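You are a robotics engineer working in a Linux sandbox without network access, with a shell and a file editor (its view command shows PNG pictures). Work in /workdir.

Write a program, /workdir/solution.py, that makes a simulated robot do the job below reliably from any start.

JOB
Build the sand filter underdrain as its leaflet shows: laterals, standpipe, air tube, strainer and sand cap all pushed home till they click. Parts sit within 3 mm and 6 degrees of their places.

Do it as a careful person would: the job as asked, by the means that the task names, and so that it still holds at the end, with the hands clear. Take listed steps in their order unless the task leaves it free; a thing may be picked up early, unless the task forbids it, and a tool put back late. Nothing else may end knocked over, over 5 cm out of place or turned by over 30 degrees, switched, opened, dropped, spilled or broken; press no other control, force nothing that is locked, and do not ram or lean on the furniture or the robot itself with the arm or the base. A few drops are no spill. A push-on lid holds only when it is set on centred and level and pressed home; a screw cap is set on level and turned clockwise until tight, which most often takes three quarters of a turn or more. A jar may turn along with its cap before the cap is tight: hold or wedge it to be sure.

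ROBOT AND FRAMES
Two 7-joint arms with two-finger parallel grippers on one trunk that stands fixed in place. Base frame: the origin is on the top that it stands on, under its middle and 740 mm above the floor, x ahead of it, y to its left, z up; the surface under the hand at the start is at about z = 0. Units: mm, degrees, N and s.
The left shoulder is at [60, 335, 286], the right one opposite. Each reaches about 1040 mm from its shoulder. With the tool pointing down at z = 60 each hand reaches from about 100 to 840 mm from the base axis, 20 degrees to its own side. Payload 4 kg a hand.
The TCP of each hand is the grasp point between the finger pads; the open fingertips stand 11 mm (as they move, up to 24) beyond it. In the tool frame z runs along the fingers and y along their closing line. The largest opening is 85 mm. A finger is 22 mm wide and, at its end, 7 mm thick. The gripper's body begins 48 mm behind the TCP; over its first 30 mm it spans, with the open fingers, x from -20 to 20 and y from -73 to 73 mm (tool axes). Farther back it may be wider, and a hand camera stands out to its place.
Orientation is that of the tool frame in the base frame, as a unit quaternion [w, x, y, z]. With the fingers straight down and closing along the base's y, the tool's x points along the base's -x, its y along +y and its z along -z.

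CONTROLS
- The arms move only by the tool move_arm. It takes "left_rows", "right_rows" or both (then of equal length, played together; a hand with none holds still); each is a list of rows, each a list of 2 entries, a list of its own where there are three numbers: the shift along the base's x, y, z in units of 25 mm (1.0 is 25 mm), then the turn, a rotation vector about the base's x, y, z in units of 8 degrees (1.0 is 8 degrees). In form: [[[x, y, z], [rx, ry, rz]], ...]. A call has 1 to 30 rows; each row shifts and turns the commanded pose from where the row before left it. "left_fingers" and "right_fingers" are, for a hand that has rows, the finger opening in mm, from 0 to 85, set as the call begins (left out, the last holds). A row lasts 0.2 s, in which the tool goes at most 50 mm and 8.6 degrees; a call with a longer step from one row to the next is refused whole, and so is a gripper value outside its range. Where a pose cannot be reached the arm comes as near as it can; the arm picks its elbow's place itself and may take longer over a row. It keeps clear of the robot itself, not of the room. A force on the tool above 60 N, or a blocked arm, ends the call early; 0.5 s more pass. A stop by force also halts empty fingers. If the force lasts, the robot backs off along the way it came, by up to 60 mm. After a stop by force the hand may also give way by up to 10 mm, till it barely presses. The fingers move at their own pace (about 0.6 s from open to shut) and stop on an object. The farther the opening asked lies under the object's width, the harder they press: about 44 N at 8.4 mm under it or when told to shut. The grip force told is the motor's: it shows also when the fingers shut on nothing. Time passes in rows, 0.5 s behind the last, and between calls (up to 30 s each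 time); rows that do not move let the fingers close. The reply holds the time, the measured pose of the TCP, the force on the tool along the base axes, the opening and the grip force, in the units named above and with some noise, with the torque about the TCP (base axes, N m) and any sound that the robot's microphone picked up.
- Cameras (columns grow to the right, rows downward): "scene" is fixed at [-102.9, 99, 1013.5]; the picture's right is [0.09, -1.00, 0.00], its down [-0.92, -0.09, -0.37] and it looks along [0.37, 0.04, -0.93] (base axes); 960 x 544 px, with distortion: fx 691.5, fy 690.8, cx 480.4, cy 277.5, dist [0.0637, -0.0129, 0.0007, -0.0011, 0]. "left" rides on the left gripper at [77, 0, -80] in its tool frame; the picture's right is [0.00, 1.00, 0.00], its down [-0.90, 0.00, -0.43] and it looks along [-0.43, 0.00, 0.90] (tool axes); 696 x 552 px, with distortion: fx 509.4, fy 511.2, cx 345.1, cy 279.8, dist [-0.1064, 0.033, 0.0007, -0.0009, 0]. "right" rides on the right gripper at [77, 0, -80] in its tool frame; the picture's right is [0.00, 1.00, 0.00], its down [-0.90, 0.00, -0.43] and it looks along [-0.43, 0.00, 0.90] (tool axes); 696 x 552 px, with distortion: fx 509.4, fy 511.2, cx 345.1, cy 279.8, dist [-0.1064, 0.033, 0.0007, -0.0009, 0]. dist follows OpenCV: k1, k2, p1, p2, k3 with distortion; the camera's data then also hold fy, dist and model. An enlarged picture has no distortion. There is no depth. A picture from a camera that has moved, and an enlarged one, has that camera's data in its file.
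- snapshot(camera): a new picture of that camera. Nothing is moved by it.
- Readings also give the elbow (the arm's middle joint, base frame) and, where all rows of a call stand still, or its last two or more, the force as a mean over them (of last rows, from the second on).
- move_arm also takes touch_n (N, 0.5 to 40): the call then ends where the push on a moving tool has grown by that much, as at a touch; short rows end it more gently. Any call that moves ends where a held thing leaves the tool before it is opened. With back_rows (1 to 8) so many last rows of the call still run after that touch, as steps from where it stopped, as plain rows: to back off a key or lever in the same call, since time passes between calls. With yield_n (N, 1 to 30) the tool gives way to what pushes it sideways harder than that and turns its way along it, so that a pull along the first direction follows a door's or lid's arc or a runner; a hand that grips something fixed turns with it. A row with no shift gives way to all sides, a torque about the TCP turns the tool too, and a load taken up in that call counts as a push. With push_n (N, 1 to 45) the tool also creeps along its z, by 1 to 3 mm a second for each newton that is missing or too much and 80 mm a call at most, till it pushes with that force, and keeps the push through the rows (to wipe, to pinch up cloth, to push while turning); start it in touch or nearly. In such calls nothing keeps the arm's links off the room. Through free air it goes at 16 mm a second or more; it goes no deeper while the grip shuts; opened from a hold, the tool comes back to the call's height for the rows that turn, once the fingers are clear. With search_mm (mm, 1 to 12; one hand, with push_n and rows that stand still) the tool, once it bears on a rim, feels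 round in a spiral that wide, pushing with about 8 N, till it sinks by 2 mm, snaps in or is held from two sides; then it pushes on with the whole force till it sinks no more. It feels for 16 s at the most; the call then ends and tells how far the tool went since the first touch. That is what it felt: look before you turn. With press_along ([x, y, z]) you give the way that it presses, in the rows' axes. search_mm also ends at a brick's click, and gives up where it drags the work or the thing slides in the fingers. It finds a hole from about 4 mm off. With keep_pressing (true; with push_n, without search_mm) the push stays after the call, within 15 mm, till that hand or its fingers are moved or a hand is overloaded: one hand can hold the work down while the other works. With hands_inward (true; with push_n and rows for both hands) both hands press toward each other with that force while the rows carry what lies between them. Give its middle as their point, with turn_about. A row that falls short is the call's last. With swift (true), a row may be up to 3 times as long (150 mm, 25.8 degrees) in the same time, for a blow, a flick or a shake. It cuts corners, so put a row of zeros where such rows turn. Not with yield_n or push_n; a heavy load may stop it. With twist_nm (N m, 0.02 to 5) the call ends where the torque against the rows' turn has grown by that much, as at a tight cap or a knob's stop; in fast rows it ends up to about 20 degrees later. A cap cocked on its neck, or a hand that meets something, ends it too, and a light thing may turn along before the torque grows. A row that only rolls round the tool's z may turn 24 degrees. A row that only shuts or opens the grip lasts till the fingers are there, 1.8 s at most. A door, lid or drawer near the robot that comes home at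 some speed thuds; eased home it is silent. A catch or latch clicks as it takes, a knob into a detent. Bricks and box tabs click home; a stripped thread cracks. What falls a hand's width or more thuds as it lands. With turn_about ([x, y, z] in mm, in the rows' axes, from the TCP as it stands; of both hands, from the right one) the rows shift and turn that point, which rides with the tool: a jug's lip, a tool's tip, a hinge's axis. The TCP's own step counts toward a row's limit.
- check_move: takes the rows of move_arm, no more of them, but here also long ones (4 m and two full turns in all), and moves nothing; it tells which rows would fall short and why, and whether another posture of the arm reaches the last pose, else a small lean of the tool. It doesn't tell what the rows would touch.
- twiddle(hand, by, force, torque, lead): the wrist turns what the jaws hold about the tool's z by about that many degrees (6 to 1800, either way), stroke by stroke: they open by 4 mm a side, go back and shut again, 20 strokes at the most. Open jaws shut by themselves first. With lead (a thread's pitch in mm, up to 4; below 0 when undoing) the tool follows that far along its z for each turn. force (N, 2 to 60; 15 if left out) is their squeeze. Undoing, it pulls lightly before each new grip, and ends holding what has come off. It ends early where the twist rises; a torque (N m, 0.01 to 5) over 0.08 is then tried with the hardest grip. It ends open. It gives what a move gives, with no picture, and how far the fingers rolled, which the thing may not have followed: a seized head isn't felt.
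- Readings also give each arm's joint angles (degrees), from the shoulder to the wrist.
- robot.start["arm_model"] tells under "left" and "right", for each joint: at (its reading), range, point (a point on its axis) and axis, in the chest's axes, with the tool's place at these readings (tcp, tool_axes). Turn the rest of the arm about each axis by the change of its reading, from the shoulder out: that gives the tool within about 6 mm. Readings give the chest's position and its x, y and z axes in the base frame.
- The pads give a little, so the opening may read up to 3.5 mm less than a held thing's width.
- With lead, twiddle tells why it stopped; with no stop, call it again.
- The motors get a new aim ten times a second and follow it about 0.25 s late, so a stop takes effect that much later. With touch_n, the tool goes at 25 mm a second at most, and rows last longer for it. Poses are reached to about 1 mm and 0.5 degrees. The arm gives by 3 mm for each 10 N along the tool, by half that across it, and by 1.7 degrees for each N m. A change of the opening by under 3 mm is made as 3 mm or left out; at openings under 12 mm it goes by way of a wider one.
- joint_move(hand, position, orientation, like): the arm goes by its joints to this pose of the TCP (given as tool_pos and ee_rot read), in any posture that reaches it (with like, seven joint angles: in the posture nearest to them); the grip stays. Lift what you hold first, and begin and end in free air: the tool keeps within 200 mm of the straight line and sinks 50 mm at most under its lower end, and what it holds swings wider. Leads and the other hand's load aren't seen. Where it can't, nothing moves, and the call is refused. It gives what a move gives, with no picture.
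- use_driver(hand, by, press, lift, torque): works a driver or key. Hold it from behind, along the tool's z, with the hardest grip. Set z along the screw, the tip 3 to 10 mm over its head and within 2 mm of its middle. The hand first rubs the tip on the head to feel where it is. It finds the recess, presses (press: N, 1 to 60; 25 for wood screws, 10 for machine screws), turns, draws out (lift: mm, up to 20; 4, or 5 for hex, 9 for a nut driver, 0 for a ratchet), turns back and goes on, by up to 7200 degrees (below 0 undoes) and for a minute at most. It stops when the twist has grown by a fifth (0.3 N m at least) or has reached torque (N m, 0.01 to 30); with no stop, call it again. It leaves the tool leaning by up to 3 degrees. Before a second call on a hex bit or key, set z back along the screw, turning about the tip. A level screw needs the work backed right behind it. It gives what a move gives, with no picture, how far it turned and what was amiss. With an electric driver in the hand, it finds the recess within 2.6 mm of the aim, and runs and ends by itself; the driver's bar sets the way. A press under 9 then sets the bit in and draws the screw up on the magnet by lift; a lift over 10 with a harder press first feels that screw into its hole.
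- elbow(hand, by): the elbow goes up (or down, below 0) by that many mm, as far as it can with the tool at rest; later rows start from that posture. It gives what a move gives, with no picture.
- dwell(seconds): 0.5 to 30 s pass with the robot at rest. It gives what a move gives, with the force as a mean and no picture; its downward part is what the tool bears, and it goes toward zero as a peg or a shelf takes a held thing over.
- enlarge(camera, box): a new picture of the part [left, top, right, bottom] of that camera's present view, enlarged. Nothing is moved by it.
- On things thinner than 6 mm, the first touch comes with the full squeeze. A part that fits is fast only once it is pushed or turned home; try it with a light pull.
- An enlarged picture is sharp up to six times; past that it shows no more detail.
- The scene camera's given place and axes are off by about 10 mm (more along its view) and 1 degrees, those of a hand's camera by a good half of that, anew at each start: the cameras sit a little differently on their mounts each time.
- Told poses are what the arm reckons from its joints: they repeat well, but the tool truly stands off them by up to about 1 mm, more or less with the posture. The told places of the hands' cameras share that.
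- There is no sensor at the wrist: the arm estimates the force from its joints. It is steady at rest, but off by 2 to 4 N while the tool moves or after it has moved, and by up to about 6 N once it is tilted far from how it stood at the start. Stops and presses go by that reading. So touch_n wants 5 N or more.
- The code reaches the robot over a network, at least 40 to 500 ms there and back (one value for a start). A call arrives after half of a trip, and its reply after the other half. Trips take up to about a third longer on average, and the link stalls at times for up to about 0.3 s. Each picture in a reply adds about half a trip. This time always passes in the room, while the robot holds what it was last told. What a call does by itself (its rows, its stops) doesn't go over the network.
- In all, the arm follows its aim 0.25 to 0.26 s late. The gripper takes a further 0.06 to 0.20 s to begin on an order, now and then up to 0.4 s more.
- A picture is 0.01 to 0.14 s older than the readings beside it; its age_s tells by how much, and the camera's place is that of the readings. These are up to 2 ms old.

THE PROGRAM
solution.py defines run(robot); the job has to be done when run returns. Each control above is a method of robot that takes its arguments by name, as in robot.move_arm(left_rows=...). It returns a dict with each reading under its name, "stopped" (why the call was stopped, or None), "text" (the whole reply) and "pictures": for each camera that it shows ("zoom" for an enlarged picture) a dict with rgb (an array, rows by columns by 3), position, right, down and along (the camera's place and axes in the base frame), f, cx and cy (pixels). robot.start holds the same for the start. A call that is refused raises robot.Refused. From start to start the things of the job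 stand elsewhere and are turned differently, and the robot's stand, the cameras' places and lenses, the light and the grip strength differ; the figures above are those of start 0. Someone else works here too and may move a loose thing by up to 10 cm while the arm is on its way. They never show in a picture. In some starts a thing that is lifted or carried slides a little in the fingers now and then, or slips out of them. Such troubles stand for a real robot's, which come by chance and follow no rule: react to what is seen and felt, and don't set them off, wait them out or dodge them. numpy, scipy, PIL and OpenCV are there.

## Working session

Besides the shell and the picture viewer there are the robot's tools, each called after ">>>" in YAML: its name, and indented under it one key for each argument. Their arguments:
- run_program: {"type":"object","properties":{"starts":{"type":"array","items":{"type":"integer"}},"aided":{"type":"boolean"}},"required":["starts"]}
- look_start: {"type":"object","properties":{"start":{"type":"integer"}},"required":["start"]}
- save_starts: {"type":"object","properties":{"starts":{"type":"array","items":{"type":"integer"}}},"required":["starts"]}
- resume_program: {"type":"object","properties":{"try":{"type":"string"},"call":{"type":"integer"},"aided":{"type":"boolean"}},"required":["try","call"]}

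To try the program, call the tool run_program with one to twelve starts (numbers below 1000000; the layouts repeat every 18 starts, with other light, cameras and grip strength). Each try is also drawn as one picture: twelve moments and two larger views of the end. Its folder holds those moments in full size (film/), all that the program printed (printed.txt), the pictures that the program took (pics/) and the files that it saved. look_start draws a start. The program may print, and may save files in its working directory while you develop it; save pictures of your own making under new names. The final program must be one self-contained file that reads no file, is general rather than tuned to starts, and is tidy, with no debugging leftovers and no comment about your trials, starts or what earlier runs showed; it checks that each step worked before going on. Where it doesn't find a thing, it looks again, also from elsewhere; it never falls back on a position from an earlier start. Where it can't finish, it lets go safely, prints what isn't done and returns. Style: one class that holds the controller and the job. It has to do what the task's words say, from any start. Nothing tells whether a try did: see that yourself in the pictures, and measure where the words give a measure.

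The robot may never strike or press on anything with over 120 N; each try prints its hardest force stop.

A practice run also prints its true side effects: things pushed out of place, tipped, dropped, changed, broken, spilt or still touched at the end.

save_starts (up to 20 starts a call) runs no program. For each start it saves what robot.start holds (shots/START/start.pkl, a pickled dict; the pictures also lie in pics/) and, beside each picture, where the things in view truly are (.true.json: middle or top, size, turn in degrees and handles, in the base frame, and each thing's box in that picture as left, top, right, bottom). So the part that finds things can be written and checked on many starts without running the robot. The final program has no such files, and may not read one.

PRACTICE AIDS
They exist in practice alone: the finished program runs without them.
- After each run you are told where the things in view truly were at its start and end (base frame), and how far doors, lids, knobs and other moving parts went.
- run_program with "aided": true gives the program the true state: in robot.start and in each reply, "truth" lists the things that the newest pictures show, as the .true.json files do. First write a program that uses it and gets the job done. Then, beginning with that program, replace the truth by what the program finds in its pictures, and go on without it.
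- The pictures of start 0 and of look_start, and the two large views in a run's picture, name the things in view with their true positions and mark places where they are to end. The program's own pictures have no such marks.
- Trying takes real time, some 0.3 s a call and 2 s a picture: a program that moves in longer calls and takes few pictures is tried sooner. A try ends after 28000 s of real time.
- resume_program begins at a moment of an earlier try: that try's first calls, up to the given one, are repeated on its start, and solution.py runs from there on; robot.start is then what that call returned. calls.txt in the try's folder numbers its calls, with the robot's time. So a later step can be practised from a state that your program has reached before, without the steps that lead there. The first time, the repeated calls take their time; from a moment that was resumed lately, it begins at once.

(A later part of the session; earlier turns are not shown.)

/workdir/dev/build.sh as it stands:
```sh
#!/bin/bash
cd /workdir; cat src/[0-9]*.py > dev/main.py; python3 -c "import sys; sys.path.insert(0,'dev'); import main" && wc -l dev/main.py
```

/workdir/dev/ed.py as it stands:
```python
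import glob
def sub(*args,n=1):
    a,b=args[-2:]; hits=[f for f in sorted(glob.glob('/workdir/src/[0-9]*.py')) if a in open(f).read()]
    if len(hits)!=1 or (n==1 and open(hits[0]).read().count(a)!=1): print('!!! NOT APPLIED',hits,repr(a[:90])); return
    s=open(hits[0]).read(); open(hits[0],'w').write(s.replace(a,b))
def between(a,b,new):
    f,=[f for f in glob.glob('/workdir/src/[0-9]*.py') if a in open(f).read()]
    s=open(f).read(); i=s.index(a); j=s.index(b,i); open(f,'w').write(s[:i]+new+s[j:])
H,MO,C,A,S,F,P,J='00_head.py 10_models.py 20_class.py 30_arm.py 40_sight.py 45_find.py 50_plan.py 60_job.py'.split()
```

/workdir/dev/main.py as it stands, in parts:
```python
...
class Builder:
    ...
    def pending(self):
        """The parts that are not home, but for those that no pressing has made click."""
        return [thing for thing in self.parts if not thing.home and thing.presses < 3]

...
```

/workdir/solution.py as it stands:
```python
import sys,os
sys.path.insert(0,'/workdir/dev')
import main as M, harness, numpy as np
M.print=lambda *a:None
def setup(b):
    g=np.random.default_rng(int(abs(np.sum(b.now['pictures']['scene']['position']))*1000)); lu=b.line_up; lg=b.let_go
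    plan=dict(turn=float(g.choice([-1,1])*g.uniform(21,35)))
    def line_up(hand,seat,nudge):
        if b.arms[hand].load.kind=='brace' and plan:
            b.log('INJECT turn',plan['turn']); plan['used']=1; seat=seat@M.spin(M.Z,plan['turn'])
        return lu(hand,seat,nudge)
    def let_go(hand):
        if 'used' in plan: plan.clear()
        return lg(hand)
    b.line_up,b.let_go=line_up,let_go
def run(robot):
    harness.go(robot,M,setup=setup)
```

>>> run_program:
  starts: [632,5,13,10]
  aided: true

```text
start 632: the program ran to its end; ended at 1737 s after 1120 calls; force stops 0; side effects: none; picture: runs/043_start632/film.png
truly, at the start (base frame, mm): tube brace middle [163.0, -125.0, 15.0], turned 69.0 degrees; diffuser basket middle [144.0, 11.0, 34.0], turned -167.0 degrees; slotted lateral middle [162.0, 302.0, 27.0], turned 0.0 degrees; slotted lateral middle [214.0, 302.0, 27.0], turned 0.0 degrees; slotted lateral middle [266.0, 302.0, 27.0], turned 0.0 degrees; slotted lateral middle [318.0, 302.0, 27.0], turned 0.0 degrees; slotted lateral middle [370.0, 302.0, 27.0], turned 0.0 degrees; slotted lateral middle [422.0, 302.0, 27.0], turned 0.0 degrees; grey standpipe middle [270.0, -222.0, 31.0], turned -90.0 degrees; air tube middle [439.0, -116.0, 27.0], turned 180.0 degrees; air strainer middle [98.0, 80.0, 8.0], turned 135.0 degrees; sand cap middle [391.0, -145.0, 18.0], turned 54.0 degrees; vacuum head leaflet middle [569.0, 390.0, 133.0], turned -90.0 degrees; underdrain leaflet middle [569.0, -40.0, 133.0], turned -90.0 degrees; underdrain hub middle [270.0, 60.0, 44.0], turned -90.0 degrees; orange swim shorts middle [310.0, 573.0, 9.0], its own corners (two of the hem, then the upper outer ends) [[372.0, 391.0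, 4.0], [386.0, 411.0, 13.0], [464.0, 525.0, 2.0], [464.0, 514.0, 14.0]], the middle of its top edge [468.0, 704.0, 17.0], 33% lying open
truly, at the end (base frame, mm): tube brace middle [258.0, 61.0, 215.0], turned -90.0 degrees; diffuser basket middle [270.0, 61.0, 246.0], turned -167.0 degrees; slotted lateral middle [190.0, 108.0, 39.0], turned -120.0 degrees; slotted lateral middle [271.0, 154.0, 39.0], turned 0.0 degrees; slotted lateral middle [350.0, 107.0, 39.0], turned 120.0 degrees; slotted lateral middle [270.0, -31.0, 39.0], turned 180.0 degrees; slotted lateral middle [350.0, 15.0, 39.0], turned -120.0 degrees; slotted lateral middle [190.0, 16.0, 39.0], turned -61.0 degrees; grey standpipe middle [270.0, 61.0, 175.0], turned 48.0 degrees; air tube middle [234.0, 61.0, 171.0], turned -47.0 degrees; air strainer middle [234.0, 61.0, 290.0], turned 156.0 degrees; sand cap middle [270.0, 61.0, 289.0], turned -27.0 degrees; kit box leaflet middle [454.0, -460.0, 121.0], turned -90.0 degrees; orange swim shorts middle [310.0, 573.0, 9.0], its own corners (two of the hem, then the upper outer ends) [[372.0, 391.0, 4.0], [386.0, 411.0, 13.0], [464.0, 525.0, 2.0], [464.0, 514.0, 14.0]], the middle of its top edge [468.0, 704.0, 17.0], 33% lying open; teal swim shirt middle [254.0, -419.0, 11.0], its own corners (two of the hem, then the upper outer ends) [[230.0, -299.0, 13.0], [296.0, -301.0, 9.0], [324.0, -388.0, 9.0], [182.0, -386.0, 11.0]], the middle of its top edge [252.0, -294.0, 8.0], 27% lying open; vacuum head leaflet middle [569.0, 390.0, 133.0], turned -90.0 degrees
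END t 1737.3

start 5: the program ran to its end; ended at 1904 s after 1325 calls; force stops 0; side effects: none; picture: runs/043_start5/film.png
truly, at the start (base frame, mm): tube brace middle [136.0, 70.0, 15.0], turned 112.0 degrees; diffuser basket middle [136.0, -8.0, 34.0], turned 103.0 degrees; slotted lateral middle [162.0, 302.0, 27.0], turned 0.0 degrees; slotted lateral middle [214.0, 302.0, 27.0], turned 0.0 degrees; slotted lateral middle [266.0, 302.0, 27.0], turned 0.0 degrees; slotted lateral middle [318.0, 302.0, 27.0], turned 0.0 degrees; slotted lateral middle [370.0, 302.0, 27.0], turned 0.0 degrees; slotted lateral middle [422.0, 302.0, 27.0], turned 0.0 degrees; grey standpipe middle [270.0, -222.0, 31.0], turned -90.0 degrees; air tube middle [439.0, -116.0, 27.0], turned 180.0 degrees; air strainer middle [167.0, 138.0, 17.0], turned -153.0 degrees; sand cap middle [242.0, -129.0, 18.0], turned 66.0 degrees; vacuum head leaflet middle [569.0, 390.0, 133.0], turned -90.0 degrees; orange swim shorts middle [310.0, 573.0, 9.0], its own corners (two of the hem, then the upper outer ends) [[372.0, 391.0, 4.0], [386.0, 411.0, 13.0], [464.0, 525.0, 2.0], [464.0, 514.0, 14.0]], the middle of its top edge [468.0, 704.0, 17.0], 33% lying open; underdrain leaflet middle [569.0, -40.0, 133.0], turned -90.0 degrees; underdrain hub middle [270.0, 60.0, 44.0], turned -90.0 degrees
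truly, at the end (base frame, mm): tube brace middle [261.0, 61.0, 215.0], turned -88.0 degrees; diffuser basket middle [273.0, 61.0, 246.0], turned 89.0 degrees; slotted lateral middle [192.0, 106.0, 39.0], turned -119.0 degrees; slotted lateral middle [272.0, 154.0, 39.0], turned 1.0 degrees; slotted lateral middle [352.0, 109.0, 39.0], turned 121.0 degrees; slotted lateral middle [274.0, -31.0, 39.0], turned -179.0 degrees; slotted lateral middle [354.0, 16.0, 39.0], turned -119.0 degrees; slotted lateral middle [194.0, 14.0, 39.0], turned -59.0 degrees; grey standpipe middle [273.0, 61.0, 175.0], turned 35.0 degrees; air tube middle [237.0, 61.0, 171.0], turned -44.0 degrees; air strainer middle [237.0, 61.0, 290.0], turned 161.0 degrees; sand cap middle [273.0, 61.0, 289.0], turned 10.0 degrees; kit box leaflet middle [454.0, -460.0, 121.0], turned -90.0 degrees; orange swim shorts middle [310.0, 573.0, 9.0], its own corners (two of the hem, then the upper outer ends) [[372.0, 391.0, 4.0], [386.0, 411.0, 13.0], [464.0, 525.0, 2.0], [464.0, 514.0, 14.0]], the middle of its top edge [468.0, 704.0, 17.0], 33% lying open; teal swim shirt middle [254.0, -419.0, 11.0], its own corners (two of the hem, then the upper outer ends) [[230.0, -299.0, 13.0], [296.0, -301.0, 9.0], [324.0, -388.0, 9.0], [182.0, -386.0, 11.0]], the middle of its top edge [252.0, -294.0, 8.0], 27% lying open; vacuum head leaflet middle [569.0, 390.0, 133.0], turned -90.0 degrees
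truly, parts that move: kitchen scale tare button slides from 0 (shut) to 2 (open) mm: -0 at the start, -0 to -0 on the way, -0 at the end
END t 1903.5

start 13: the program ran to its end; ended at 1497 s after 1063 calls; force stops 0; side effects: none; picture: runs/043_start13/film.png
truly, at the start (base frame, mm): tube brace middle [198.0, -24.0, 15.0], turned -115.0 degrees; diffuser basket middle [381.0, 38.0, 34.0], turned 117.0 degrees; slotted lateral middle [162.0, 352.0, 27.0], turned 0.0 degrees; slotted lateral middle [214.0, 352.0, 27.0], turned 0.0 degrees; slotted lateral middle [266.0, 352.0, 27.0], turned 0.0 degrees; slotted lateral middle [318.0, 352.0, 27.0], turned 0.0 degrees; slotted lateral middle [370.0, 352.0, 27.0], turned 0.0 degrees; slotted lateral middle [422.0, 352.0, 27.0], turned 0.0 degrees; grey standpipe middle [270.0, -172.0, 31.0], turned -90.0 degrees; air tube middle [439.0, -66.0, 27.0], turned 180.0 degrees; air strainer middle [140.0, 155.0, 17.0], turned 150.0 degrees; sand cap middle [210.0, -111.0, 18.0], turned 85.0 degrees; vacuum head leaflet middle [569.0, 440.0, 133.0], turned -90.0 degrees; orange swim shorts middle [310.0, 623.0, 9.0], its own corners (two of the hem, then the upper outer ends) [[372.0, 441.0, 4.0], [386.0, 461.0, 13.0], [464.0, 575.0, 2.0], [464.0, 564.0, 14.0]], the middle of its top edge [468.0, 754.0, 17.0], 33% lying open; underdrain leaflet middle [569.0, 10.0, 133.0], turned -90.0 degrees; underdrain hub middle [270.0, 110.0, 44.0], turned -90.0 degrees
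truly, at the end (base frame, mm): tube brace middle [259.0, 111.0, 215.0], turned -90.0 degrees; diffuser basket middle [271.0, 111.0, 246.0], turned 31.0 degrees; slotted lateral middle [272.0, 203.0, 39.0], turned 0.0 degrees; slotted lateral middle [270.0, 18.0, 39.0], turned 180.0 degrees; slotted lateral middle [352.0, 156.0, 39.0], turned 119.0 degrees; slotted lateral middle [351.0, 64.0, 39.0], turned -120.0 degrees; slotted lateral middle [191.0, 65.0, 39.0], turned 120.0 degrees; slotted lateral middle [191.0, 158.0, 39.0], turned 60.0 degrees; grey standpipe middle [271.0, 111.0, 175.0], turned 32.0 degrees; air tube middle [235.0, 111.0, 171.0], turned -31.0 degrees; air strainer middle [235.0, 111.0, 290.0], turned 162.0 degrees; sand cap middle [271.0, 111.0, 289.0], turned -175.0 degrees; kit box leaflet middle [454.0, -410.0, 121.0], turned -90.0 degrees; orange swim shorts middle [310.0, 623.0, 9.0], its own corners (two of the hem, then the upper outer ends) [[372.0, 441.0, 4.0], [386.0, 461.0, 13.0], [464.0, 575.0, 2.0], [464.0, 564.0, 14.0]], the middle of its top edge [468.0, 754.0, 17.0], 33% lying open; vacuum head leaflet middle [569.0, 440.0, 133.0], turned -90.0 degrees; teal swim shirt middle [254.0, -369.0, 11.0], its own corners (two of the hem, then the upper outer ends) [[230.0, -249.0, 13.0], [296.0, -251.0, 9.0], [324.0, -338.0, 9.0], [182.0, -336.0, 11.0]], the middle of its top edge [252.0, -244.0, 8.0], 27% lying open
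END t 1496.5

start 10: the program ran to its end; ended at 1792 s after 1050 calls; force stops 0; side effects: none; picture: runs/043_start10/film.png
truly, at the start (base frame, mm): tube brace middle [171.0, 81.0, 14.0], turned -154.0 degrees; diffuser basket middle [238.0, -4.0, 34.0], turned 106.0 degrees; slotted lateral middle [212.0, 352.0, 27.0], turned 0.0 degrees; slotted lateral middle [264.0, 352.0, 27.0], turned 0.0 degrees; slotted lateral middle [316.0, 352.0, 27.0], turned 0.0 degrees; slotted lateral middle [368.0, 352.0, 27.0], turned 0.0 degrees; slotted lateral middle [420.0, 352.0, 27.0], turned 0.0 degrees; slotted lateral middle [472.0, 352.0, 27.0], turned 0.0 degrees; grey standpipe middle [320.0, -172.0, 31.0], turned -90.0 degrees; air tube middle [489.0, -66.0, 27.0], turned 180.0 degrees; air strainer middle [490.0, 254.0, 17.0], turned 91.0 degrees; sand cap middle [441.0, -32.0, 18.0], turned -161.0 degrees; orange swim shorts middle [360.0, 623.0, 9.0], its own corners (two of the hem, then the upper outer ends) [[422.0, 441.0, 4.0], [436.0, 461.0, 13.0], [514.0, 575.0, 2.0], [514.0, 564.0, 14.0]], the middle of its top edge [518.0, 754.0, 17.0], 33% lying open; vacuum head leaflet middle [619.0, 440.0, 133.0], turned -90.0 degrees; underdrain hub middle [320.0, 110.0, 44.0], turned -90.0 degrees; underdrain leaflet middle [619.0, 10.0, 133.0], turned -90.0 degrees
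truly, at the end (base frame, mm): tube brace middle [310.0, 110.0, 215.0], turned -90.0 degrees; diffuser basket middle [323.0, 110.0, 246.0], turned 162.0 degrees; slotted lateral middle [403.0, 155.0, 39.0], turned 119.0 degrees; slotted lateral middle [321.0, 18.0, 39.0], turned 179.0 degrees; slotted lateral middle [323.0, 203.0, 39.0], turned -1.0 degrees; slotted lateral middle [402.0, 63.0, 39.0], turned -121.0 degrees; slotted lateral middle [241.0, 65.0, 39.0], turned 119.0 degrees; slotted lateral middle [243.0, 158.0, 39.0], turned 59.0 degrees; grey standpipe middle [322.0, 110.0, 175.0], turned 32.0 degrees; air tube middle [286.0, 111.0, 171.0], turned -32.0 degrees; air strainer middle [286.0, 111.0, 290.0], turned -130.0 degrees; sand cap middle [322.0, 110.0, 289.0], turned -71.0 degrees; kit box leaflet middle [504.0, -410.0, 121.0], turned -90.0 degrees; orange swim shorts middle [360.0, 623.0, 9.0], its own corners (two of the hem, then the upper outer ends) [[422.0, 441.0, 4.0], [436.0, 461.0, 13.0], [514.0, 575.0, 2.0], [514.0, 564.0, 14.0]], the middle of its top edge [518.0, 754.0, 17.0], 33% lying open; teal swim shirt middle [304.0, -369.0, 11.0], its own corners (two of the hem, then the upper outer ends) [[280.0, -249.0, 13.0], [346.0, -251.0, 9.0], [374.0, -338.0, 9.0], [232.0, -336.0, 11.0]], the middle of its top edge [302.0, -244.0, 8.0], 27% lying open; silver electrode plate middle [165.0, -535.0, 71.0], turned -90.0 degrees
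truly, parts that move: kitchen scale tare button slides from 0 (shut) to 2 (open) mm: -0 at the start, -0 to -0 on the way, -0 at the end
END t 1791.8
```

```bash
cd /workdir; for r in runs/043_*; do echo "=== $r"; grep -nE "brace|TROUBLE|STOP|INJECT|HEARD|BUG|END" $r/log.txt | grep -v "track" | cut -c1-330 | tail -45; done
```

```text
=== runs/043_start10
19:  55   96.2   settle brace 0.80 1.00 [177.3  70.2   9.7] [-0.5 -0.   0.9] err [-0.5 -0.2 -1. ] tilt 27.5/28
23:  58   96.2 relocate brace
24:  58   96.2 park brace
25:  58   96.2 grasp brace left cost 76 lean 50 q[ 65  32   0 111  -1  57 -42]
26:  72  140.0   settle brace 0.75 1.00 [176.6  70.5  10.2] [-0.5 -0.   0.9] err [-1.2  0.1 -0.6] tilt 28.2/28
45: 160  280.3   STOP move_arm stopped in row 4 (right hand): the held thing left the tool at [318.1 110.2 106.8]
52: 205  363.4   STOP move_arm stopped in row 2 (right hand): the held thing left the tool at [319.5 111.1 102.4]
60: 243  414.5   STOP move_arm stopped in row 4 (right hand): the held thing left the tool at [320.5 110.9 102.4]
75: 324  545.5   STOP move_arm stopped in row 4 (right hand): the held thing left the tool at [319.4 109.7 105.6]
103: 487  829.6   STOP move_arm stopped in row 4 (right hand): the held thing left the tool at [320.7 112.3 107.2]
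122: 597 1018.7   STOP move_arm stopped in row 4 (left hand): the held thing left the tool at [320.3 111.6 105.8]
149: 714 1232.2 fit_part brace
150: 714 1232.2 grasp brace left cost 91 lean 50 q[ 25  50   0  87 -44  64 133]
151: 727 1258.5   settle brace 0.82 1.00 [381.1 -88.8   9.2] [-0. -0.  1.] err [0.2 0.5 0.2] tilt 0.1/0
156: 738 1277.0 INJECT turn -34.14432532190132
159: 743 1284.5 INJECT turn -34.14432532190132
160: 773 1323.2   drive brace v left silent end 0.0/10 str 47 : 86.0/-0(0.4,0) 83.8/-1(0.6,1) 0.0/4(0.6,2) 0.1/8(0.7,2) 0.0/10(0.4,2) 0.9/-1(0.5,1)
161: 775 1326.5 search_seats left brace
162: 781 1333.7   seats brace [(0.58, 0.65, 56, -1), (0.62, 0.69, 76, -75), (0.6, 0.69, 69, -60), (0.62, 0.69, 77, -42), (0.8, 0.69, 158, -35), (0.8, 0.69, 158, -35), (0.6, 0.64, 65, -8), (0.59, 0.64, 59, -7), (0.62, 0.65, 72, 6), (0.62, 0.7, 77, 37), (0.62, 0.69, 78, 37), (0.62, 0.7, 78, 48), (0.65, 0.69, 87, 66), (0.65, 0.68, 
163: 781 1333.7 TROUBLE the brace sits askew on its seat
167: 789 1354.6 fit_part brace
168: 789 1354.6 grasp brace right cost 81 lean 50 q[ 30  26   0  90 -42  73 112]
169: 801 1379.1   settle brace 0.69 0.48 [323.4 109.3 208.4] [-0.  0.  1.] err [ 1.8 -0.3 -0.7] tilt 0.6/0
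176: 850 1447.7   drive brace v right silent end -0.1/12 str 55 : 85.3/1(0.7,1) 84.6/1(0.8,1) 0.0/4(0.7,1) -0.1/6(0.8,2) -0.1/8(0.7,2) -0.0/12(0.7,2) 0.8/0(0.7,1)
177: 852 1451.0 search_seats right brace
178: 858 1458.0   seats brace [(0.79, 0.66, 151, 0), (0.62, 0.69, 76, -73), (0.59, 0.7, 63, -59), (0.6, 0.7, 69, -46), (0.62, 0.7, 77, -36), (0.58, 0.7, 62, -30), (0.79, 0.66, 150, 0), (0.8, 0.66, 152, 0), (0.61, 0.65, 68, 8), (0.54, 0.7, 44, 20), (0.56, 0.7, 53, 39), (0.56, 0.7, 52, 39), (0.57, 0.7, 54, 62), (0.57, 0.69, 53, 67
225:1050 1791.8 END cpu 74 undone []
=== runs/043_start13
22:  58   84.7   settle brace 0.82 1.00 [208.7 -29.3   8.6] [ 0. -0.  1.] err [ 0.2 -0.5 -0.4] tilt 0.0/0
57: 191  296.1   STOP move_arm stopped in row 4 (right hand): the held thing left the tool at [269.2 108.9 107.1]
74: 270  400.9   STOP move_arm stopped in row 4 (right hand): the held thing left the tool at [268.8 109.9 106. ]
137: 630  902.3   STOP move_arm stopped in row 2 (right hand): the held thing left the tool at [112.8 194.2  45. ]
165: 757 1091.9 fit_part brace
166: 757 1091.9 grasp brace left cost 102 lean 50 q[ 43  52   0  83 -24  79 153]
167: 770 1114.8   settle brace 0.77 1.00 [208.8 -27.4   8.3] [ 0. -0.  1.] err [ 0.3  0.4 -0.6] tilt 0.2/0
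172: 781 1128.8 INJECT turn -28.682652051961384
175: 786 1134.9 INJECT turn -28.682652051961384
176: 819 1168.3   drive brace v left silent end 0.2/11 str 47 : 86.9/1(0.4,2) 85.0/1(0.7,1) 0.2/9(1.0,2) 0.2/11(0.7,3) 1.1/1(0.6,2)
177: 821 1171.2 search_seats left brace
178: 828 1179.0   seats brace [(0.55, 0.64, 41, -1), (0.61, 0.66, 66, -75), (0.61, 0.65, 64, -65), (0.59, 0.67, 61, -56), (0.79, 0.67, 150, -29), (0.79, 0.67, 151, -29), (0.57, 0.62, 47, -8), (0.55, 0.61, 42, -7), (0.53, 0.62, 34, 12), (0.58, 0.67, 56, 37), (0.58, 0.67, 57, 37), (0.61, 0.68, 69, 52), (0.62, 0.67, 74, 57), (0.61,
179: 828 1179.0 TROUBLE the brace sits askew on its seat
183: 836 1196.7 fit_part brace
184: 836 1196.7 grasp brace right cost 71 lean 50 q[ 34  23   0  94 -41  73 113]
185: 848 1217.4   settle brace 0.70 0.54 [272.2 108.8 208.6] [-0.  0.  1.] err [ 1.3 -0.3 -0.5] tilt 0.7/0
192: 893 1267.4   drive brace v right silent end -0.1/10 str 55 : 87.3/-2(0.6,1) 83.9/-0(1.0,3) 0.0/4(0.2,2) -0.1/7(0.3,2) -0.1/10(0.5,3) 1.6/-1(0.7,1)
193: 895 1270.0 search_seats right brace
194: 901 1276.7   seats brace [(0.82, 0.66, 165, 0), (0.64, 0.69, 86, -68), (0.64, 0.69, 87, -64), (0.62, 0.7, 80, -50), (0.6, 0.7, 69, -39), (0.58, 0.7, 61, -28), (0.61, 0.65, 71, -7), (0.82, 0.66, 165, 0), (0.63, 0.64, 79, 6), (0.58, 0.7, 61, 36), (0.61, 0.7, 75, 39), (0.63, 0.7, 82, 48), (0.63, 0.7, 83, 57), (0.65, 0.69, 87, 
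231:1063 1496.5 END cpu 87 undone []
=== runs/043_start5
24:  63   86.1   settle brace 0.85 0.84 [123.5  63.    8.9] [0. 0. 1.] err [-1.8 -2.6 -0.2] tilt 0.7/0
30:  70  103.7 relocate brace
31:  70  103.7 park brace
32:  70  103.7 grasp brace right cost 62 lean 75 q[ 73  38   0  97  -9  60 -23]
33:  76  116.8   settle brace 0.80 1.00 [124.5  64.    9. ] [0. 0. 1.] err [-0.8 -1.6 -0.1] tilt 0.6/0
91: 254  365.6   STOP move_arm stopped in row 4 (right hand): the held thing left the tool at [268.4  59.3 105.9]
111: 335  482.0   STOP move_arm stopped in row 2 (left hand): the held thing left the tool at [268.7  57.5 101.7]
112: 342  490.1   STOP move_arm stopped in row 2 (left hand): the held thing left the tool at [270.   57.3 102.1]
130: 444  617.1   STOP move_arm stopped in row 4 (right hand): the held thing left the tool at [269.8  58.7 105.6]
146: 524  722.3   STOP move_arm stopped in row 4 (right hand): the held thing left the tool at [269.2  60.5 104.5]
167: 649  921.6   STOP move_arm stopped in row 2 (right hand): the held thing left the tool at [269.8  62.7 102.2]
168: 655  928.8   STOP move_arm stopped in row 1 (right hand): the held thing left the tool at [269.3  63.2 102.5]
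175: 689  964.5   STOP move_arm stopped in row 2 (right hand): the held thing left the tool at [189.2  10.9  50.4]
180: 703  988.5 TROUBLE the left arm finds no free way
185: 708 1011.5 TROUBLE the left arm finds no free way
225: 926 1337.0 fit_part brace
226: 926 1337.0 grasp brace left cost 98 lean 50 q[ 26  46   0  98 -54  53 133]
227: 939 1359.0   settle brace 0.84 0.98 [ 371.2 -108.3    8.7] [ 0. -0.  1.] err [-0.5  1.7 -0.3] tilt 0.1/0
232: 950 1373.7 INJECT turn 33.08353235844066
235: 955 1379.8 INJECT turn 33.08353235844066
236: 986 1411.1   drive brace v left silent end -0.0/11 str 58 : 86.5/-0(0.4,1) 83.8/0(0.1,1) 0.1/4(0.3,0) 0.1/9(0.3,1) -0.0/11(0.3,1) 1.0/-0(0.3,1)
237: 988 1413.9 search_seats left brace
238: 994 1420.8   seats brace [(0.55, 0.64, 43, 3), (0.61, 0.68, 70, -66), (0.61, 0.69, 68, -61), (0.59, 0.69, 64, -48), (0.59, 0.69, 64, -38), (0.52, 0.65, 28, -17), (0.59, 0.63, 56, -7), (0.57, 0.63, 52, 7), (0.56, 0.64, 47, 14), (0.81, 0.69, 162, 33), (0.81, 0.69, 161, 33), (0.6, 0.69, 69, 54), (0.62, 0.68, 72, 67), (0.62, 0.
239: 994 1420.8 TROUBLE the brace sits askew on its seat
243:1001 1435.1 fit_part brace
244:1001 1435.1 grasp brace left cost 88 lean 50 q[ 16  22   0  96 -30  90 138]
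245:1009 1450.1   settle brace 0.73 0.46 [273.3  62.6 209.2] [-0.  0.  1.] err [0.7 1.3 0.1] tilt 0.7/0
246:1015 1458.2   STOP move_arm stopped in row 5 (left hand): the held thing left the tool at [279.3  67.8 274.2]
247:1016 1459.8 TROUBLE the brace is not in the fingers
255:1042 1502.1   settle brace 0.18 0.55 [218.4  29.6   7.5] [ 0.1 -0.1  1. ] err [ -49.1  -14.6 -200.3] tilt 7.3/0
258:1052 1521.8 search_seats left brace
259:1059 1538.1   seats brace [(0.55, 0.65, 42, 0), (0.58, 0.68, 54, -68), (0.58, 0.68, 57, -59), (0.57, 0.69, 53, -51), (0.53, 0.69, 38, -38), (0.52, 0.68, 32, -20), (0.55, 0.63, 41, -13), (0.57, 0.63, 48, 7), (0.56, 0.63, 45, 13), (0.8, 0.69, 157, 35), (0.8, 0.69, 158, 35), (0.58, 0.69, 58, 45), (0.59, 0.69, 61, 57), (0.59, 0.
260:1059 1538.1 TROUBLE the brace sits askew on its seat
264:1067 1555.9 fit_part brace
265:1067 1555.9 relocate brace
266:1067 1555.9 park brace
267:1067 1555.9 grasp brace right cost 346 lean 50 q[ 39  43   0  58 -26 108 -45]
268:1079 1577.3   settle brace 0.69 0.66 [272.   60.6 209.2] [-0.  0.  1.] err [-0.3 -0.1  0.2] tilt 0.5/0
274:1099 1608.5 fit_part brace
275:1099 1608.5 grasp brace left cost 102 lean 50 q[ 41  43   0 106 -65  45 133]
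276:1112 1630.2   settle brace 0.83 0.99 [ 272.  -185.1    8.6] [0. 0. 1.] err [ 0.3  1.9 -0.4] tilt 0.2/0
283:1158 1681.5   drive brace v left silent end 0.2/10 str 62 : 86.4/-0(0.6,1) 84.0/0(0.7,1) 0.2/4(0.2,1) 0.2/5(0.2,1) 0.2/10(0.2,1) 1.4/0(1.0,1)
284:1160 1684.2 search_seats left brace
285:1166 1690.2   seats brace [(0.84, 0.65, 165, 0), (0.67, 0.68, 93, -67), (0.64, 0.69, 85, -58), (0.63, 0.69, 82, -50), (0.63, 0.69, 81, -39), (0.57, 0.69, 56, -21), (0.65, 0.63, 81, -8), (0.84, 0.65, 165, 0), (0.84, 0.64, 165, 0), (0.59, 0.69, 64, 24), (0.66, 0.69, 96, 35), (0.65, 0.69, 90, 45), (0.65, 0.69, 87, 57), (0.67, 0
322:1325 1903.5 END cpu 181 undone []
=== runs/043_start632
19:  56   87.5   settle brace 0.86 0.50 [ 149.7 -123.4    9.1] [0. 0. 1.] err [-2.5 -2.4  0. ] tilt 0.6/0
20:  57   87.5   settle brace 0.86 0.49 [ 149.7 -123.4    9. ] [0. 0. 1.] err [-2.5 -2.5  0. ] tilt 0.6/0
26:  67  104.8   settle brace 0.84 1.00 [ 149.7 -122.4    8.8] [0. 0. 1.] err [-2.5 -1.5 -0.2] tilt 0.2/0
49: 163  252.7   STOP move_arm stopped in row 4 (right hand): the held thing left the tool at [267.8  57.6 103. ]
71: 267  407.9   STOP move_arm stopped in row 4 (left hand): the held thing left the tool at [268.2  58.6 105. ]
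85: 343  518.8   STOP move_arm stopped in row 4 (right hand): the held thing left the tool at [268.7  57.7 103.9]
101: 425  637.8   STOP move_arm stopped in row 4 (right hand): the held thing left the tool at [272.1  60.  105.4]
116: 508  757.2   STOP move_arm stopped in row 4 (right hand): the held thing left the tool at [269.8  60.3 102. ]
123: 556  853.9   STOP move_arm stopped in row 2 (right hand): the held thing left the tool at [271.2  62.  101.8]
157: 714 1089.3 fit_part brace
158: 714 1089.3 grasp brace left cost 155 lean 50 q[  92   55  -25   82   49   83 -154]
159: 731 1122.2   settle brace 0.85 1.00 [ 153.4 -119.3    8.7] [0. 0. 1.] err [ 1.1  0.6 -0.3] tilt 0.1/0
164: 745 1153.1 INJECT turn -21.20336111464602
167: 750 1159.8 INJECT turn -21.20336111464602
168: 780 1193.4   drive brace v left silent end 0.0/12 str 56 : 88.2/-1(0.1,1) 86.0/1(0.8,1) 0.1/5(0.9,1) 0.1/8(1.0,1) 0.0/12(0.7,1) 0.9/-0(0.8,1)
169: 782 1196.6 search_seats left brace
170: 790 1206.9   seats brace [(0.62, 0.62, 68, 4), (0.59, 0.67, 60, -68), (0.58, 0.66, 55, -59), (0.59, 0.67, 62, -45), (0.82, 0.65, 157, -22), (0.82, 0.65, 157, -22), (0.61, 0.61, 63, -8), (0.62, 0.61, 70, 4), (0.58, 0.62, 51, 13), (0.58, 0.67, 57, 32), (0.64, 0.67, 82, 42), (0.64, 0.66, 83, 51), (0.62, 0.66, 72, 64), (0.64, 0
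171: 790 1206.9 TROUBLE the brace sits askew on its seat
175: 798 1225.7 fit_part brace
176: 798 1225.7 grasp brace right cost 67 lean 50 q[ 29  25   0  92 -38  81 121]
177: 810 1250.4   settle brace 0.77 0.48 [270.   60.6 208.6] [-0.  0.  1.] err [ 0.3 -1.  -0.5] tilt 0.3/0
178: 816 1260.6   STOP move_arm stopped in row 7 (right hand): the held thing left the tool at [277.   54.9 293.1]
179: 817 1262.1 TROUBLE the brace is not in the fingers
189: 847 1318.9 search_seats right brace
190: 853 1333.1   seats brace [(0.6, 0.66, 67, 2), (0.63, 0.69, 79, -69), (0.61, 0.69, 75, -55), (0.62, 0.69, 77, -51), (0.61, 0.7, 75, -32), (0.81, 0.7, 165, -24), (0.62, 0.63, 71, -10), (0.62, 0.64, 74, -6), (0.59, 0.64, 60, 14), (0.6, 0.7, 67, 36), (0.58, 0.7, 60, 38), (0.62, 0.7, 76, 56), (0.64, 0.69, 85, 65), (0.64, 0.69, 8
191: 853 1333.1 TROUBLE the brace sits askew on its seat
195: 861 1351.3 fit_part brace
196: 861 1351.3 relocate brace
197: 861 1351.3 park brace
198: 861 1351.3 grasp brace right cost 361 lean 45 q[ 31  36   0  77 -35  95 -49]
199: 869 1366.5   settle brace 0.72 0.51 [269.4  60.4 208.7] [-0.  0.  1.] err [-0.  -0.6 -0.4] tilt 0.5/0
205: 891 1403.7 fit_part brace
206: 891 1403.7 grasp brace left cost 91 lean 50 q[ 53  56   0  71 -26  84 147]
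207: 903 1425.8   settle brace 0.83 1.00 [ 171.1 -109.4    9. ] [0. 0. 1.] err [2.2 0.4 0. ] tilt 0.0/0
214: 951 1484.0   drive brace v left silent end -0.5/12 str 55 : 88.1/1(0.6,1) 86.2/1(0.6,1) -0.4/4(0.8,1) -0.4/7(0.8,1) -0.5/12(0.8,2) 0.5/1(1.0,2)
215: 953 1487.0 search_seats left brace
216: 960 1496.1   seats brace [(0.81, 0.65, 155, -2), (0.61, 0.69, 71, -70), (0.62, 0.69, 76, -61), (0.61, 0.69, 69, -52), (0.6, 0.7, 68, -41), (0.57, 0.7, 55, -23), (0.6, 0.65, 62, -14), (0.82, 0.65, 156, -2), (0.82, 0.64, 155, -2), (0.65, 0.69, 90, 34), (0.64, 0.69, 88, 34), (0.64, 0.69, 85, 49), (0.65, 0.69, 88, 53), (0.66, 0
253:1120 1737.3 END cpu 98 undone []
```

```bash
cd /workdir; cp dev/final_v6.py solution.py; sed -n 160,200p runs/043_start5/log.txt | cut -c1-260; awk '$1>=690 && $1<=730' runs/043_start5/moves.txt | cut -c1-200; grep -n "grip \[" runs/043_start*/log.txt | awk -F: '{print}' | grep -E "^runs/043_start(632|13).*: ?(7[4-9]|8[0-9]|9[0-2])[0-9] " | cut -c1-260
```

```text
 599  826.2   drive lateral 330 left CLICK end -0.4/23 str 44 : 14.4/1(0.0,1) 12.4/2(0.3,2) 1.1/7(0.4,2) 0.6/12(0.3,2) 0.5/17(0.2,1) 0.4/21(0.4,3) -0.3/23(0.6,0) -0.4/2(0.6,1)
 603  832.8 ==== next_move
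 614  858.5   track 0.91 0.61 0.68 0.76 0.97 0.83 0.85 0.74 0.90 hub [269.3  62.9   9. ] lost []
 614  858.5 fit_part lateral
 614  858.5 grasp lateral left cost 154 lean 35 q[-28  37   0 114 -38  55 148]
 622  874.2   settle lateral 0.75 1.00 [422.1 241.4  27.5] [-0.  1.  0.] err [-0.   0.4  0.6] tilt 89.9/90
 628  882.3   lifted w 24.4
 649  921.6   STOP move_arm stopped in row 2 (right hand): the held thing left the tool at [269.8  62.7 102.2]
 655  928.8   STOP move_arm stopped in row 1 (right hand): the held thing left the tool at [269.3  63.2 102.5]
 662  936.6   holding F [ 0.9 -1.3 28.1] at [269.6  63.1 102.5] [ 0.  0. -1.] planned [269.3  62.9 103. ]
 662  936.6 insert left [-26. -15.  30.]
 664  937.7   grip [0.75, 0.75, 0.76, 0.74, 0.27, 0.35, 0.35, 0.34, 0.36, 0.76, 0.15, 0.21, 0.31, 0.18] d [ 1.3 -0.4  0.8  0.2  0.1 -0.2] err [0.7 0.8 0.9] tilt 89.9/90
 664  937.7   seat [0.79] d [ 1.1 -0.  -0.3 -0.1  0.1  0.1] err [ 0.4  1.9 -0.3] tilt 0.2/0
 669  943.8   grip [0.71, 0.71, 0.72, 0.37, 0.33, 0.27] d [-0.4 -0.   0.3 -0.  -0.1  0. ] err [0.1 1.2 0.3] tilt 89.7/90
 669  943.8   seat [0.79] d [ 0.  -0.   0.2 -0.  -0.  -0.4] err [ 0.4  1.9 -0.2] tilt 0.2/0
 689  964.5   STOP move_arm stopped in row 2 (right hand): the held thing left the tool at [189.2  10.9  50.4]
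 689  964.5   drive lateral 210 left silent end 1.1/29 str 51 : 16.3/-1(0.9,0) 14.4/-1(0.6,1) 12.4/-1(0.7,1) 1.5/6(0.2,2) 1.4/10(0.3,4) 1.7/13(0.4,4) 1.6/17(0.3,5) 1.4/22(0.3,5) 1.4/25(0.4,6) 1.2/29(0.5,6) -0.2/-0(1.0,1)
 693  970.8 ==== next_move
 702  985.2   track 0.78 0.58 0.58 0.58 0.58 0.59 0.56 0.58 0.76 0.97 0.84 0.86 0.75 0.86 hub [270.9  63.6   9. ] lost []
 702  985.2 press lateral
 703  988.5 TROUBLE the left arm finds no free way
 703  988.5 recover
 705 1007.4 ==== next_move
 707 1008.5   track 0.85 0.58 0.58 0.58 0.58 0.58 0.57 0.58 0.77 0.97 0.84 0.86 0.75 0.91 hub [271.1  63.7   9. ] lost []
 707 1008.5 press lateral
 708 1011.5 TROUBLE the left arm finds no free way
 708 1011.5 recover
 710 1031.5 ==== next_move
 712 1032.7   track 0.88 0.58 0.58 0.58 0.57 0.58 0.57 0.58 0.78 0.97 0.85 0.86 0.75 0.90 hub [271.1  63.7   9. ] lost []
 712 1032.7 press lateral
 731 1062.2   holding F [-2.1  6.4 20.4] at [267.8  68.3 102.4] [-0.3  0.  -1. ] planned [267.7  63.7 104.8]
 733 1063.2   seat [] d [0. 0. 0. 0. 0. 0.] err [-0.9  1.7  0. ] tilt 0.0/0
 745 1076.9   drive PRESS 210 left silent end 1.3/12 str 41 : 2.1/3(0.2,1) 1.8/6(0.2,0) 1.8/8(1.0,1) 1.3/12(0.4,1) 2.2/1(0.7,1)
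 749 1083.6 ==== next_move
 757 1097.2   track 0.91 0.59 0.59 0.59 0.60 0.59 0.59 0.60 0.76 0.97 0.81 0.86 0.74 0.91 hub [271.2  62.6   9. ] lost []
 757 1097.2 press lateral
 782 1132.6   holding F [-4.1  8.6 39.2] at [267.8  64.4 103.6] [-0.3  0.  -1. ] planned [267.8  62.6 104.8]
 784 1133.7   seat [] d [0. 0. 0. 0. 0. 0.] err [-0.8  1.6  0. ] tilt 0.0/0
 802 1153.1   drive PRESS 210 left CLICK end -1.0/34 str 41 : 1.9/2(1.1,1) 1.6/6(0.3,1) 1.6/11(0.5,1) 1.2/14(0.4,1) 0.6/16(0.3,1) 0.5/21(0.4,2) 0.2/24(0.5,1) 0.1/27(0.2,1) -0.0/31(0.5,1) -1.0/34(1.9,4) -0.6/2(2.0,1)
 806 1160.1 ==== next_move
 814 1174.1   track 0.81 0.61 0.77 0.97 0.80 0.85 0.74 0.91 hub [271.8  61.9   9. ] lost []
694 972.5 right want [ 40  24  -1  93   0  63 -48] got [ 41  24   0  92   0  63 -48] [403 -34 222] [ 0.  0. -1.]
695 974.4 right want [ 20  20   0  87   0  73 -35] got [ 20  20   1  87   0  73 -34] [ 480 -177  281] [ 0.  0. -1.]
696 976.2 right want [ -1  17   0  81   0  83 -22] got [  0  16   1  81   0  82 -21] [ 492 -337  341] [ 0.  0. -1.]
697 977.9 right want [-22  13   0  75   0  93  -8] got [-21  13   1  75   0  92  -8] [ 439 -480  400] [ 0.  0. -1.]
698 980.0 left want [  85   25    0   99   23   73 -106] got [  84   24   -1   99   24   73 -106] [206 -21 219] [ 0.4  0.3 -0.9]
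699 982.0 left want [ 80   4   0  99  22  78 -80] got [ 77   4  -3  98  22  78 -80] [231  17 348] [ 0.4  0.1 -0.9]
700 984.1 left want [ 74 -16   0  98  21  83 -54] got [ 74 -16   0  98  20  83 -54] [238  98 455] [ 0.4 -0.1 -0.9]
714 1037.7 left want [ 70   3 -10  99  21  77 -80] got [ 73   2  -8  99  21  76 -81] [221  13 352] [ 0.4  0.  -0.9]
715 1039.8 left want [  67   22  -21  100   22   71 -107] got [  68   22  -20  100   22   70 -107] [183 -33 225] [ 0.2  0.2 -1. ]
716 1041.9 left want [  64   41  -31  100   23   64 -134] got [  63   41  -33  100   24   65 -135] [116 -34 100] [ 0.   0.3 -1. ]
718 1045.2 right want [ -4  20 -10  78   1  85 -26] got [ -2  20  -7  79   0  85 -25] [ 492 -299  330] [-0.1  0.  -1. ]
719 1046.8 right want [ 13  27 -21  82   3  78 -44] got [ 14  26 -19  83   2  78 -44] [ 443 -105  265] [-0.1  0.  -1. ]
720 1049.5 right want [ 34  38 -32  92   7  62 -65] got [ 34  38 -32  92   7  62 -65] [268  63 150] [-0.3  0.  -1. ]
runs/043_start13/log.txt:170: 781 1128.8   grip [0.83, 0.66, 0.69, 0.84, 0.84, 0.68, 0.71, 0.67] d [ 0.5  1.9 -0.6  0.7 -0.1 -1. ] err [ 0.1  0.7 -0.3] tilt 0.6/1
runs/043_start13/log.txt:173: 786 1134.9   grip [0.86, 0.69, 0.66, 0.86, 0.86, 0.86, 0.69, 0.69] d [ 0.4 -0.2  0.6  0.1 -0.1  0. ] err [-0.2  0.6  0. ] tilt 0.1/0
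runs/043_start13/log.txt:188: 857 1230.3   grip [0.81, 0.68, 0.66, 0.65, 0.83, 0.83, 0.67, 0.68] d [ 0.9 -0.3  0.4  1.4  0.5 -0.8] err [ 1.2 -0.8 -0.1] tilt 0.9/1
runs/043_start13/log.txt:190: 862 1236.2   grip [0.86, 0.73, 0.72, 0.66, 0.85, 0.87, 0.71, 0.71] d [-0.2 -0.1 -0.2  0.  -0.1  0. ] err [ 1.3 -0.7 -0.3] tilt 0.0/0
runs/043_start13/log.txt:202: 925 1318.5   grip [0.92] d [ 0.9  0.9 -0.7 -0.1 -0.   0.1] err [ 0.6 -0.4 -0.5] tilt 0.2/0
runs/043_start632/log.txt:162: 745 1153.1   grip [0.83, 0.77, 0.73, 0.7, 0.83, 0.68, 0.72, 0.72] d [-0.9 -0.6 -1.6 -0.3 -0.   0.6] err [1.5 0.6 0.2] tilt 0.4/0
runs/043_start632/log.txt:165: 750 1159.8   grip [0.83, 0.7, 0.7, 0.69, 0.84, 0.84, 0.68, 0.67] d [ 0.2  0.8  0.1  0.1  0.2 -0. ] err [ 1.3  0.7 -0.1] tilt 0.3/0
runs/043_start632/log.txt:202: 881 1387.3   grip [0.81, 0.87, 0.8, 0.82, 0.86, 0.83, 0.83, 0.83] d [ 0.6  0.8 -0.8 -3.7 -0.5 -3.8] err [-0.2 -1.   0.4] tilt 0.5/0
runs/043_start632/log.txt:210: 914 1441.7   grip [0.82, 0.69, 0.71, 0.83, 0.83, 0.83, 0.69, 0.69] d [-0.   0.9 -0.4  0.8 -0.1 -0.6] err [ 2.1  0.7 -0.4] tilt 0.4/0
runs/043_start632/log.txt:212: 919 1448.1   grip [0.86, 0.74, 0.74, 0.71, 0.86, 0.7, 0.72, 0.72] d [-0.1 -0.2  0.3  0.2  0.1  0.1] err [ 2.1  0.3 -0.2] tilt 0.4/0
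```

```bash
cd /workdir; ls runs/043_start632/dbg/*seats* runs/043_start13/dbg/*seats*; python3 - <<'E'
import cv2,glob,numpy as np
fs=sorted(glob.glob('/workdir/runs/043_start632/dbg/*seats*.jpg'))[::2]+sorted(glob.glob('/workdir/runs/043_start13/dbg/*seats*.jpg'))
im=[cv2.resize(cv2.imread(f),(600,476)) for f in fs[:4]]
cv2.imwrite('/tmp/seats.png',np.vstack([np.hstack(im[:2]),np.hstack(im[2:4])]))
E
```

```text
runs/043_start13/dbg/0828_seats.jpg
runs/043_start13/dbg/0901_seats.jpg
runs/043_start632/dbg/0790_seats.jpg
runs/043_start632/dbg/0853_seats.jpg
runs/043_start632/dbg/0960_seats.jpg
```

View /tmp/seats.png

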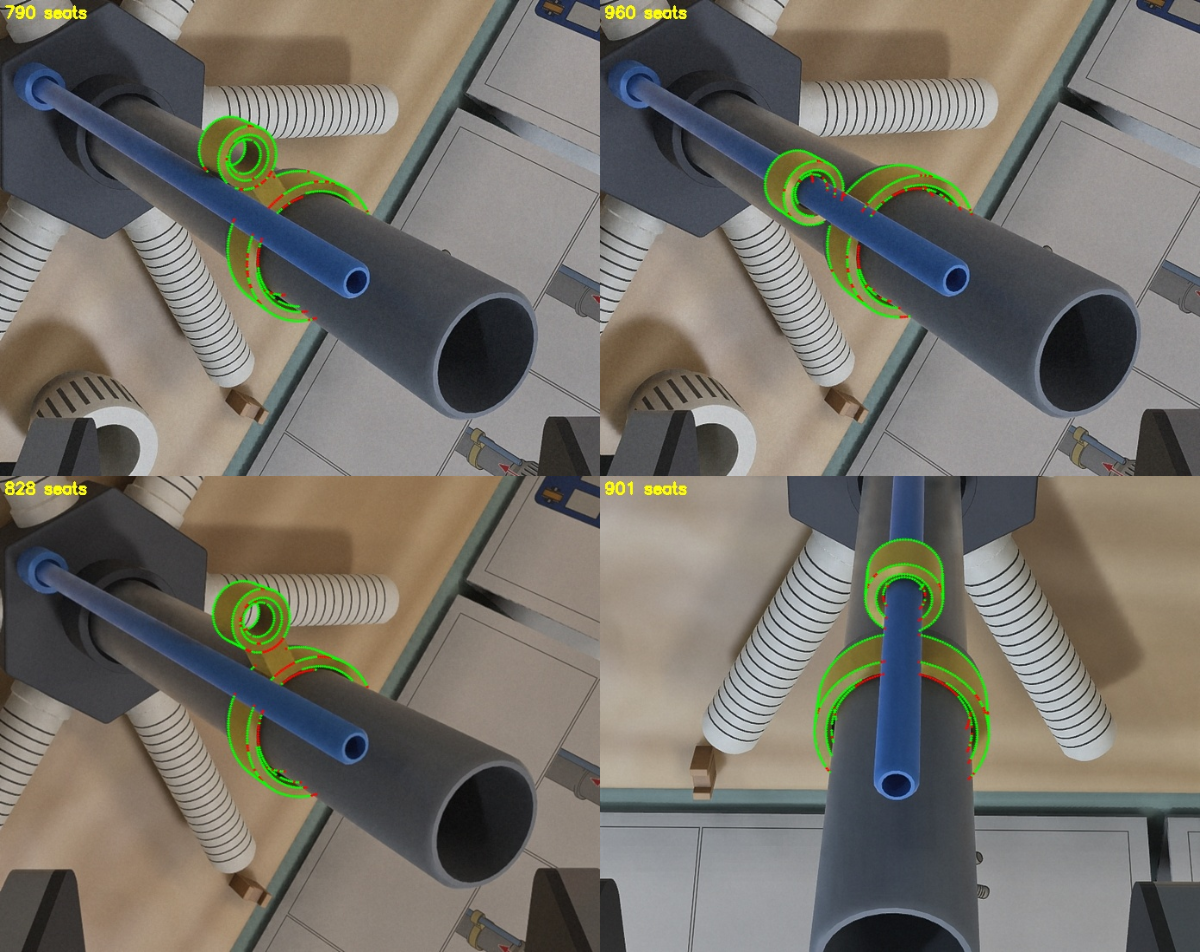

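```bash
cd /workdir/dev; python3 - <<'E'
from ed import *
sub('thing.presses < 3]','thing.presses < 5]')
E
cd ..; bash dev/build.sh; cat src/[0-9]*.py > solution.py; cp solution.py dev/final_v7.py; rm -rf src_v7; cp -r src src_v7; awk 'length>100' solution.py | wc -l; grep -nE "open\(|pickle|truth|import " solution.py; grep -n "presses" solution.py; python3 -c "import solution"
```

```text
1848 dev/main.py
0
8:from contextlib import suppress
9:from itertools import product
10:from types import SimpleNamespace as Record
12:import cv2
13:import numpy as np
14:from numpy.linalg import inv, norm
15:from scipy.ndimage import gaussian_filter1d
16:from scipy.optimize import least_squares
17:from scipy.sparse.csgraph import dijkstra
18:from scipy.spatial.distance import cdist
19:from scipy.spatial.transform import Rotation
354:                   presses=0, moves=0)
1693:        thing.home, thing.presses = self.clicked, thing.presses + 1
1698:            thing.seat, thing.pose, thing.presses = None, None, 0
1769:        return [thing for thing in self.parts if not thing.home and thing.presses < 5]
```

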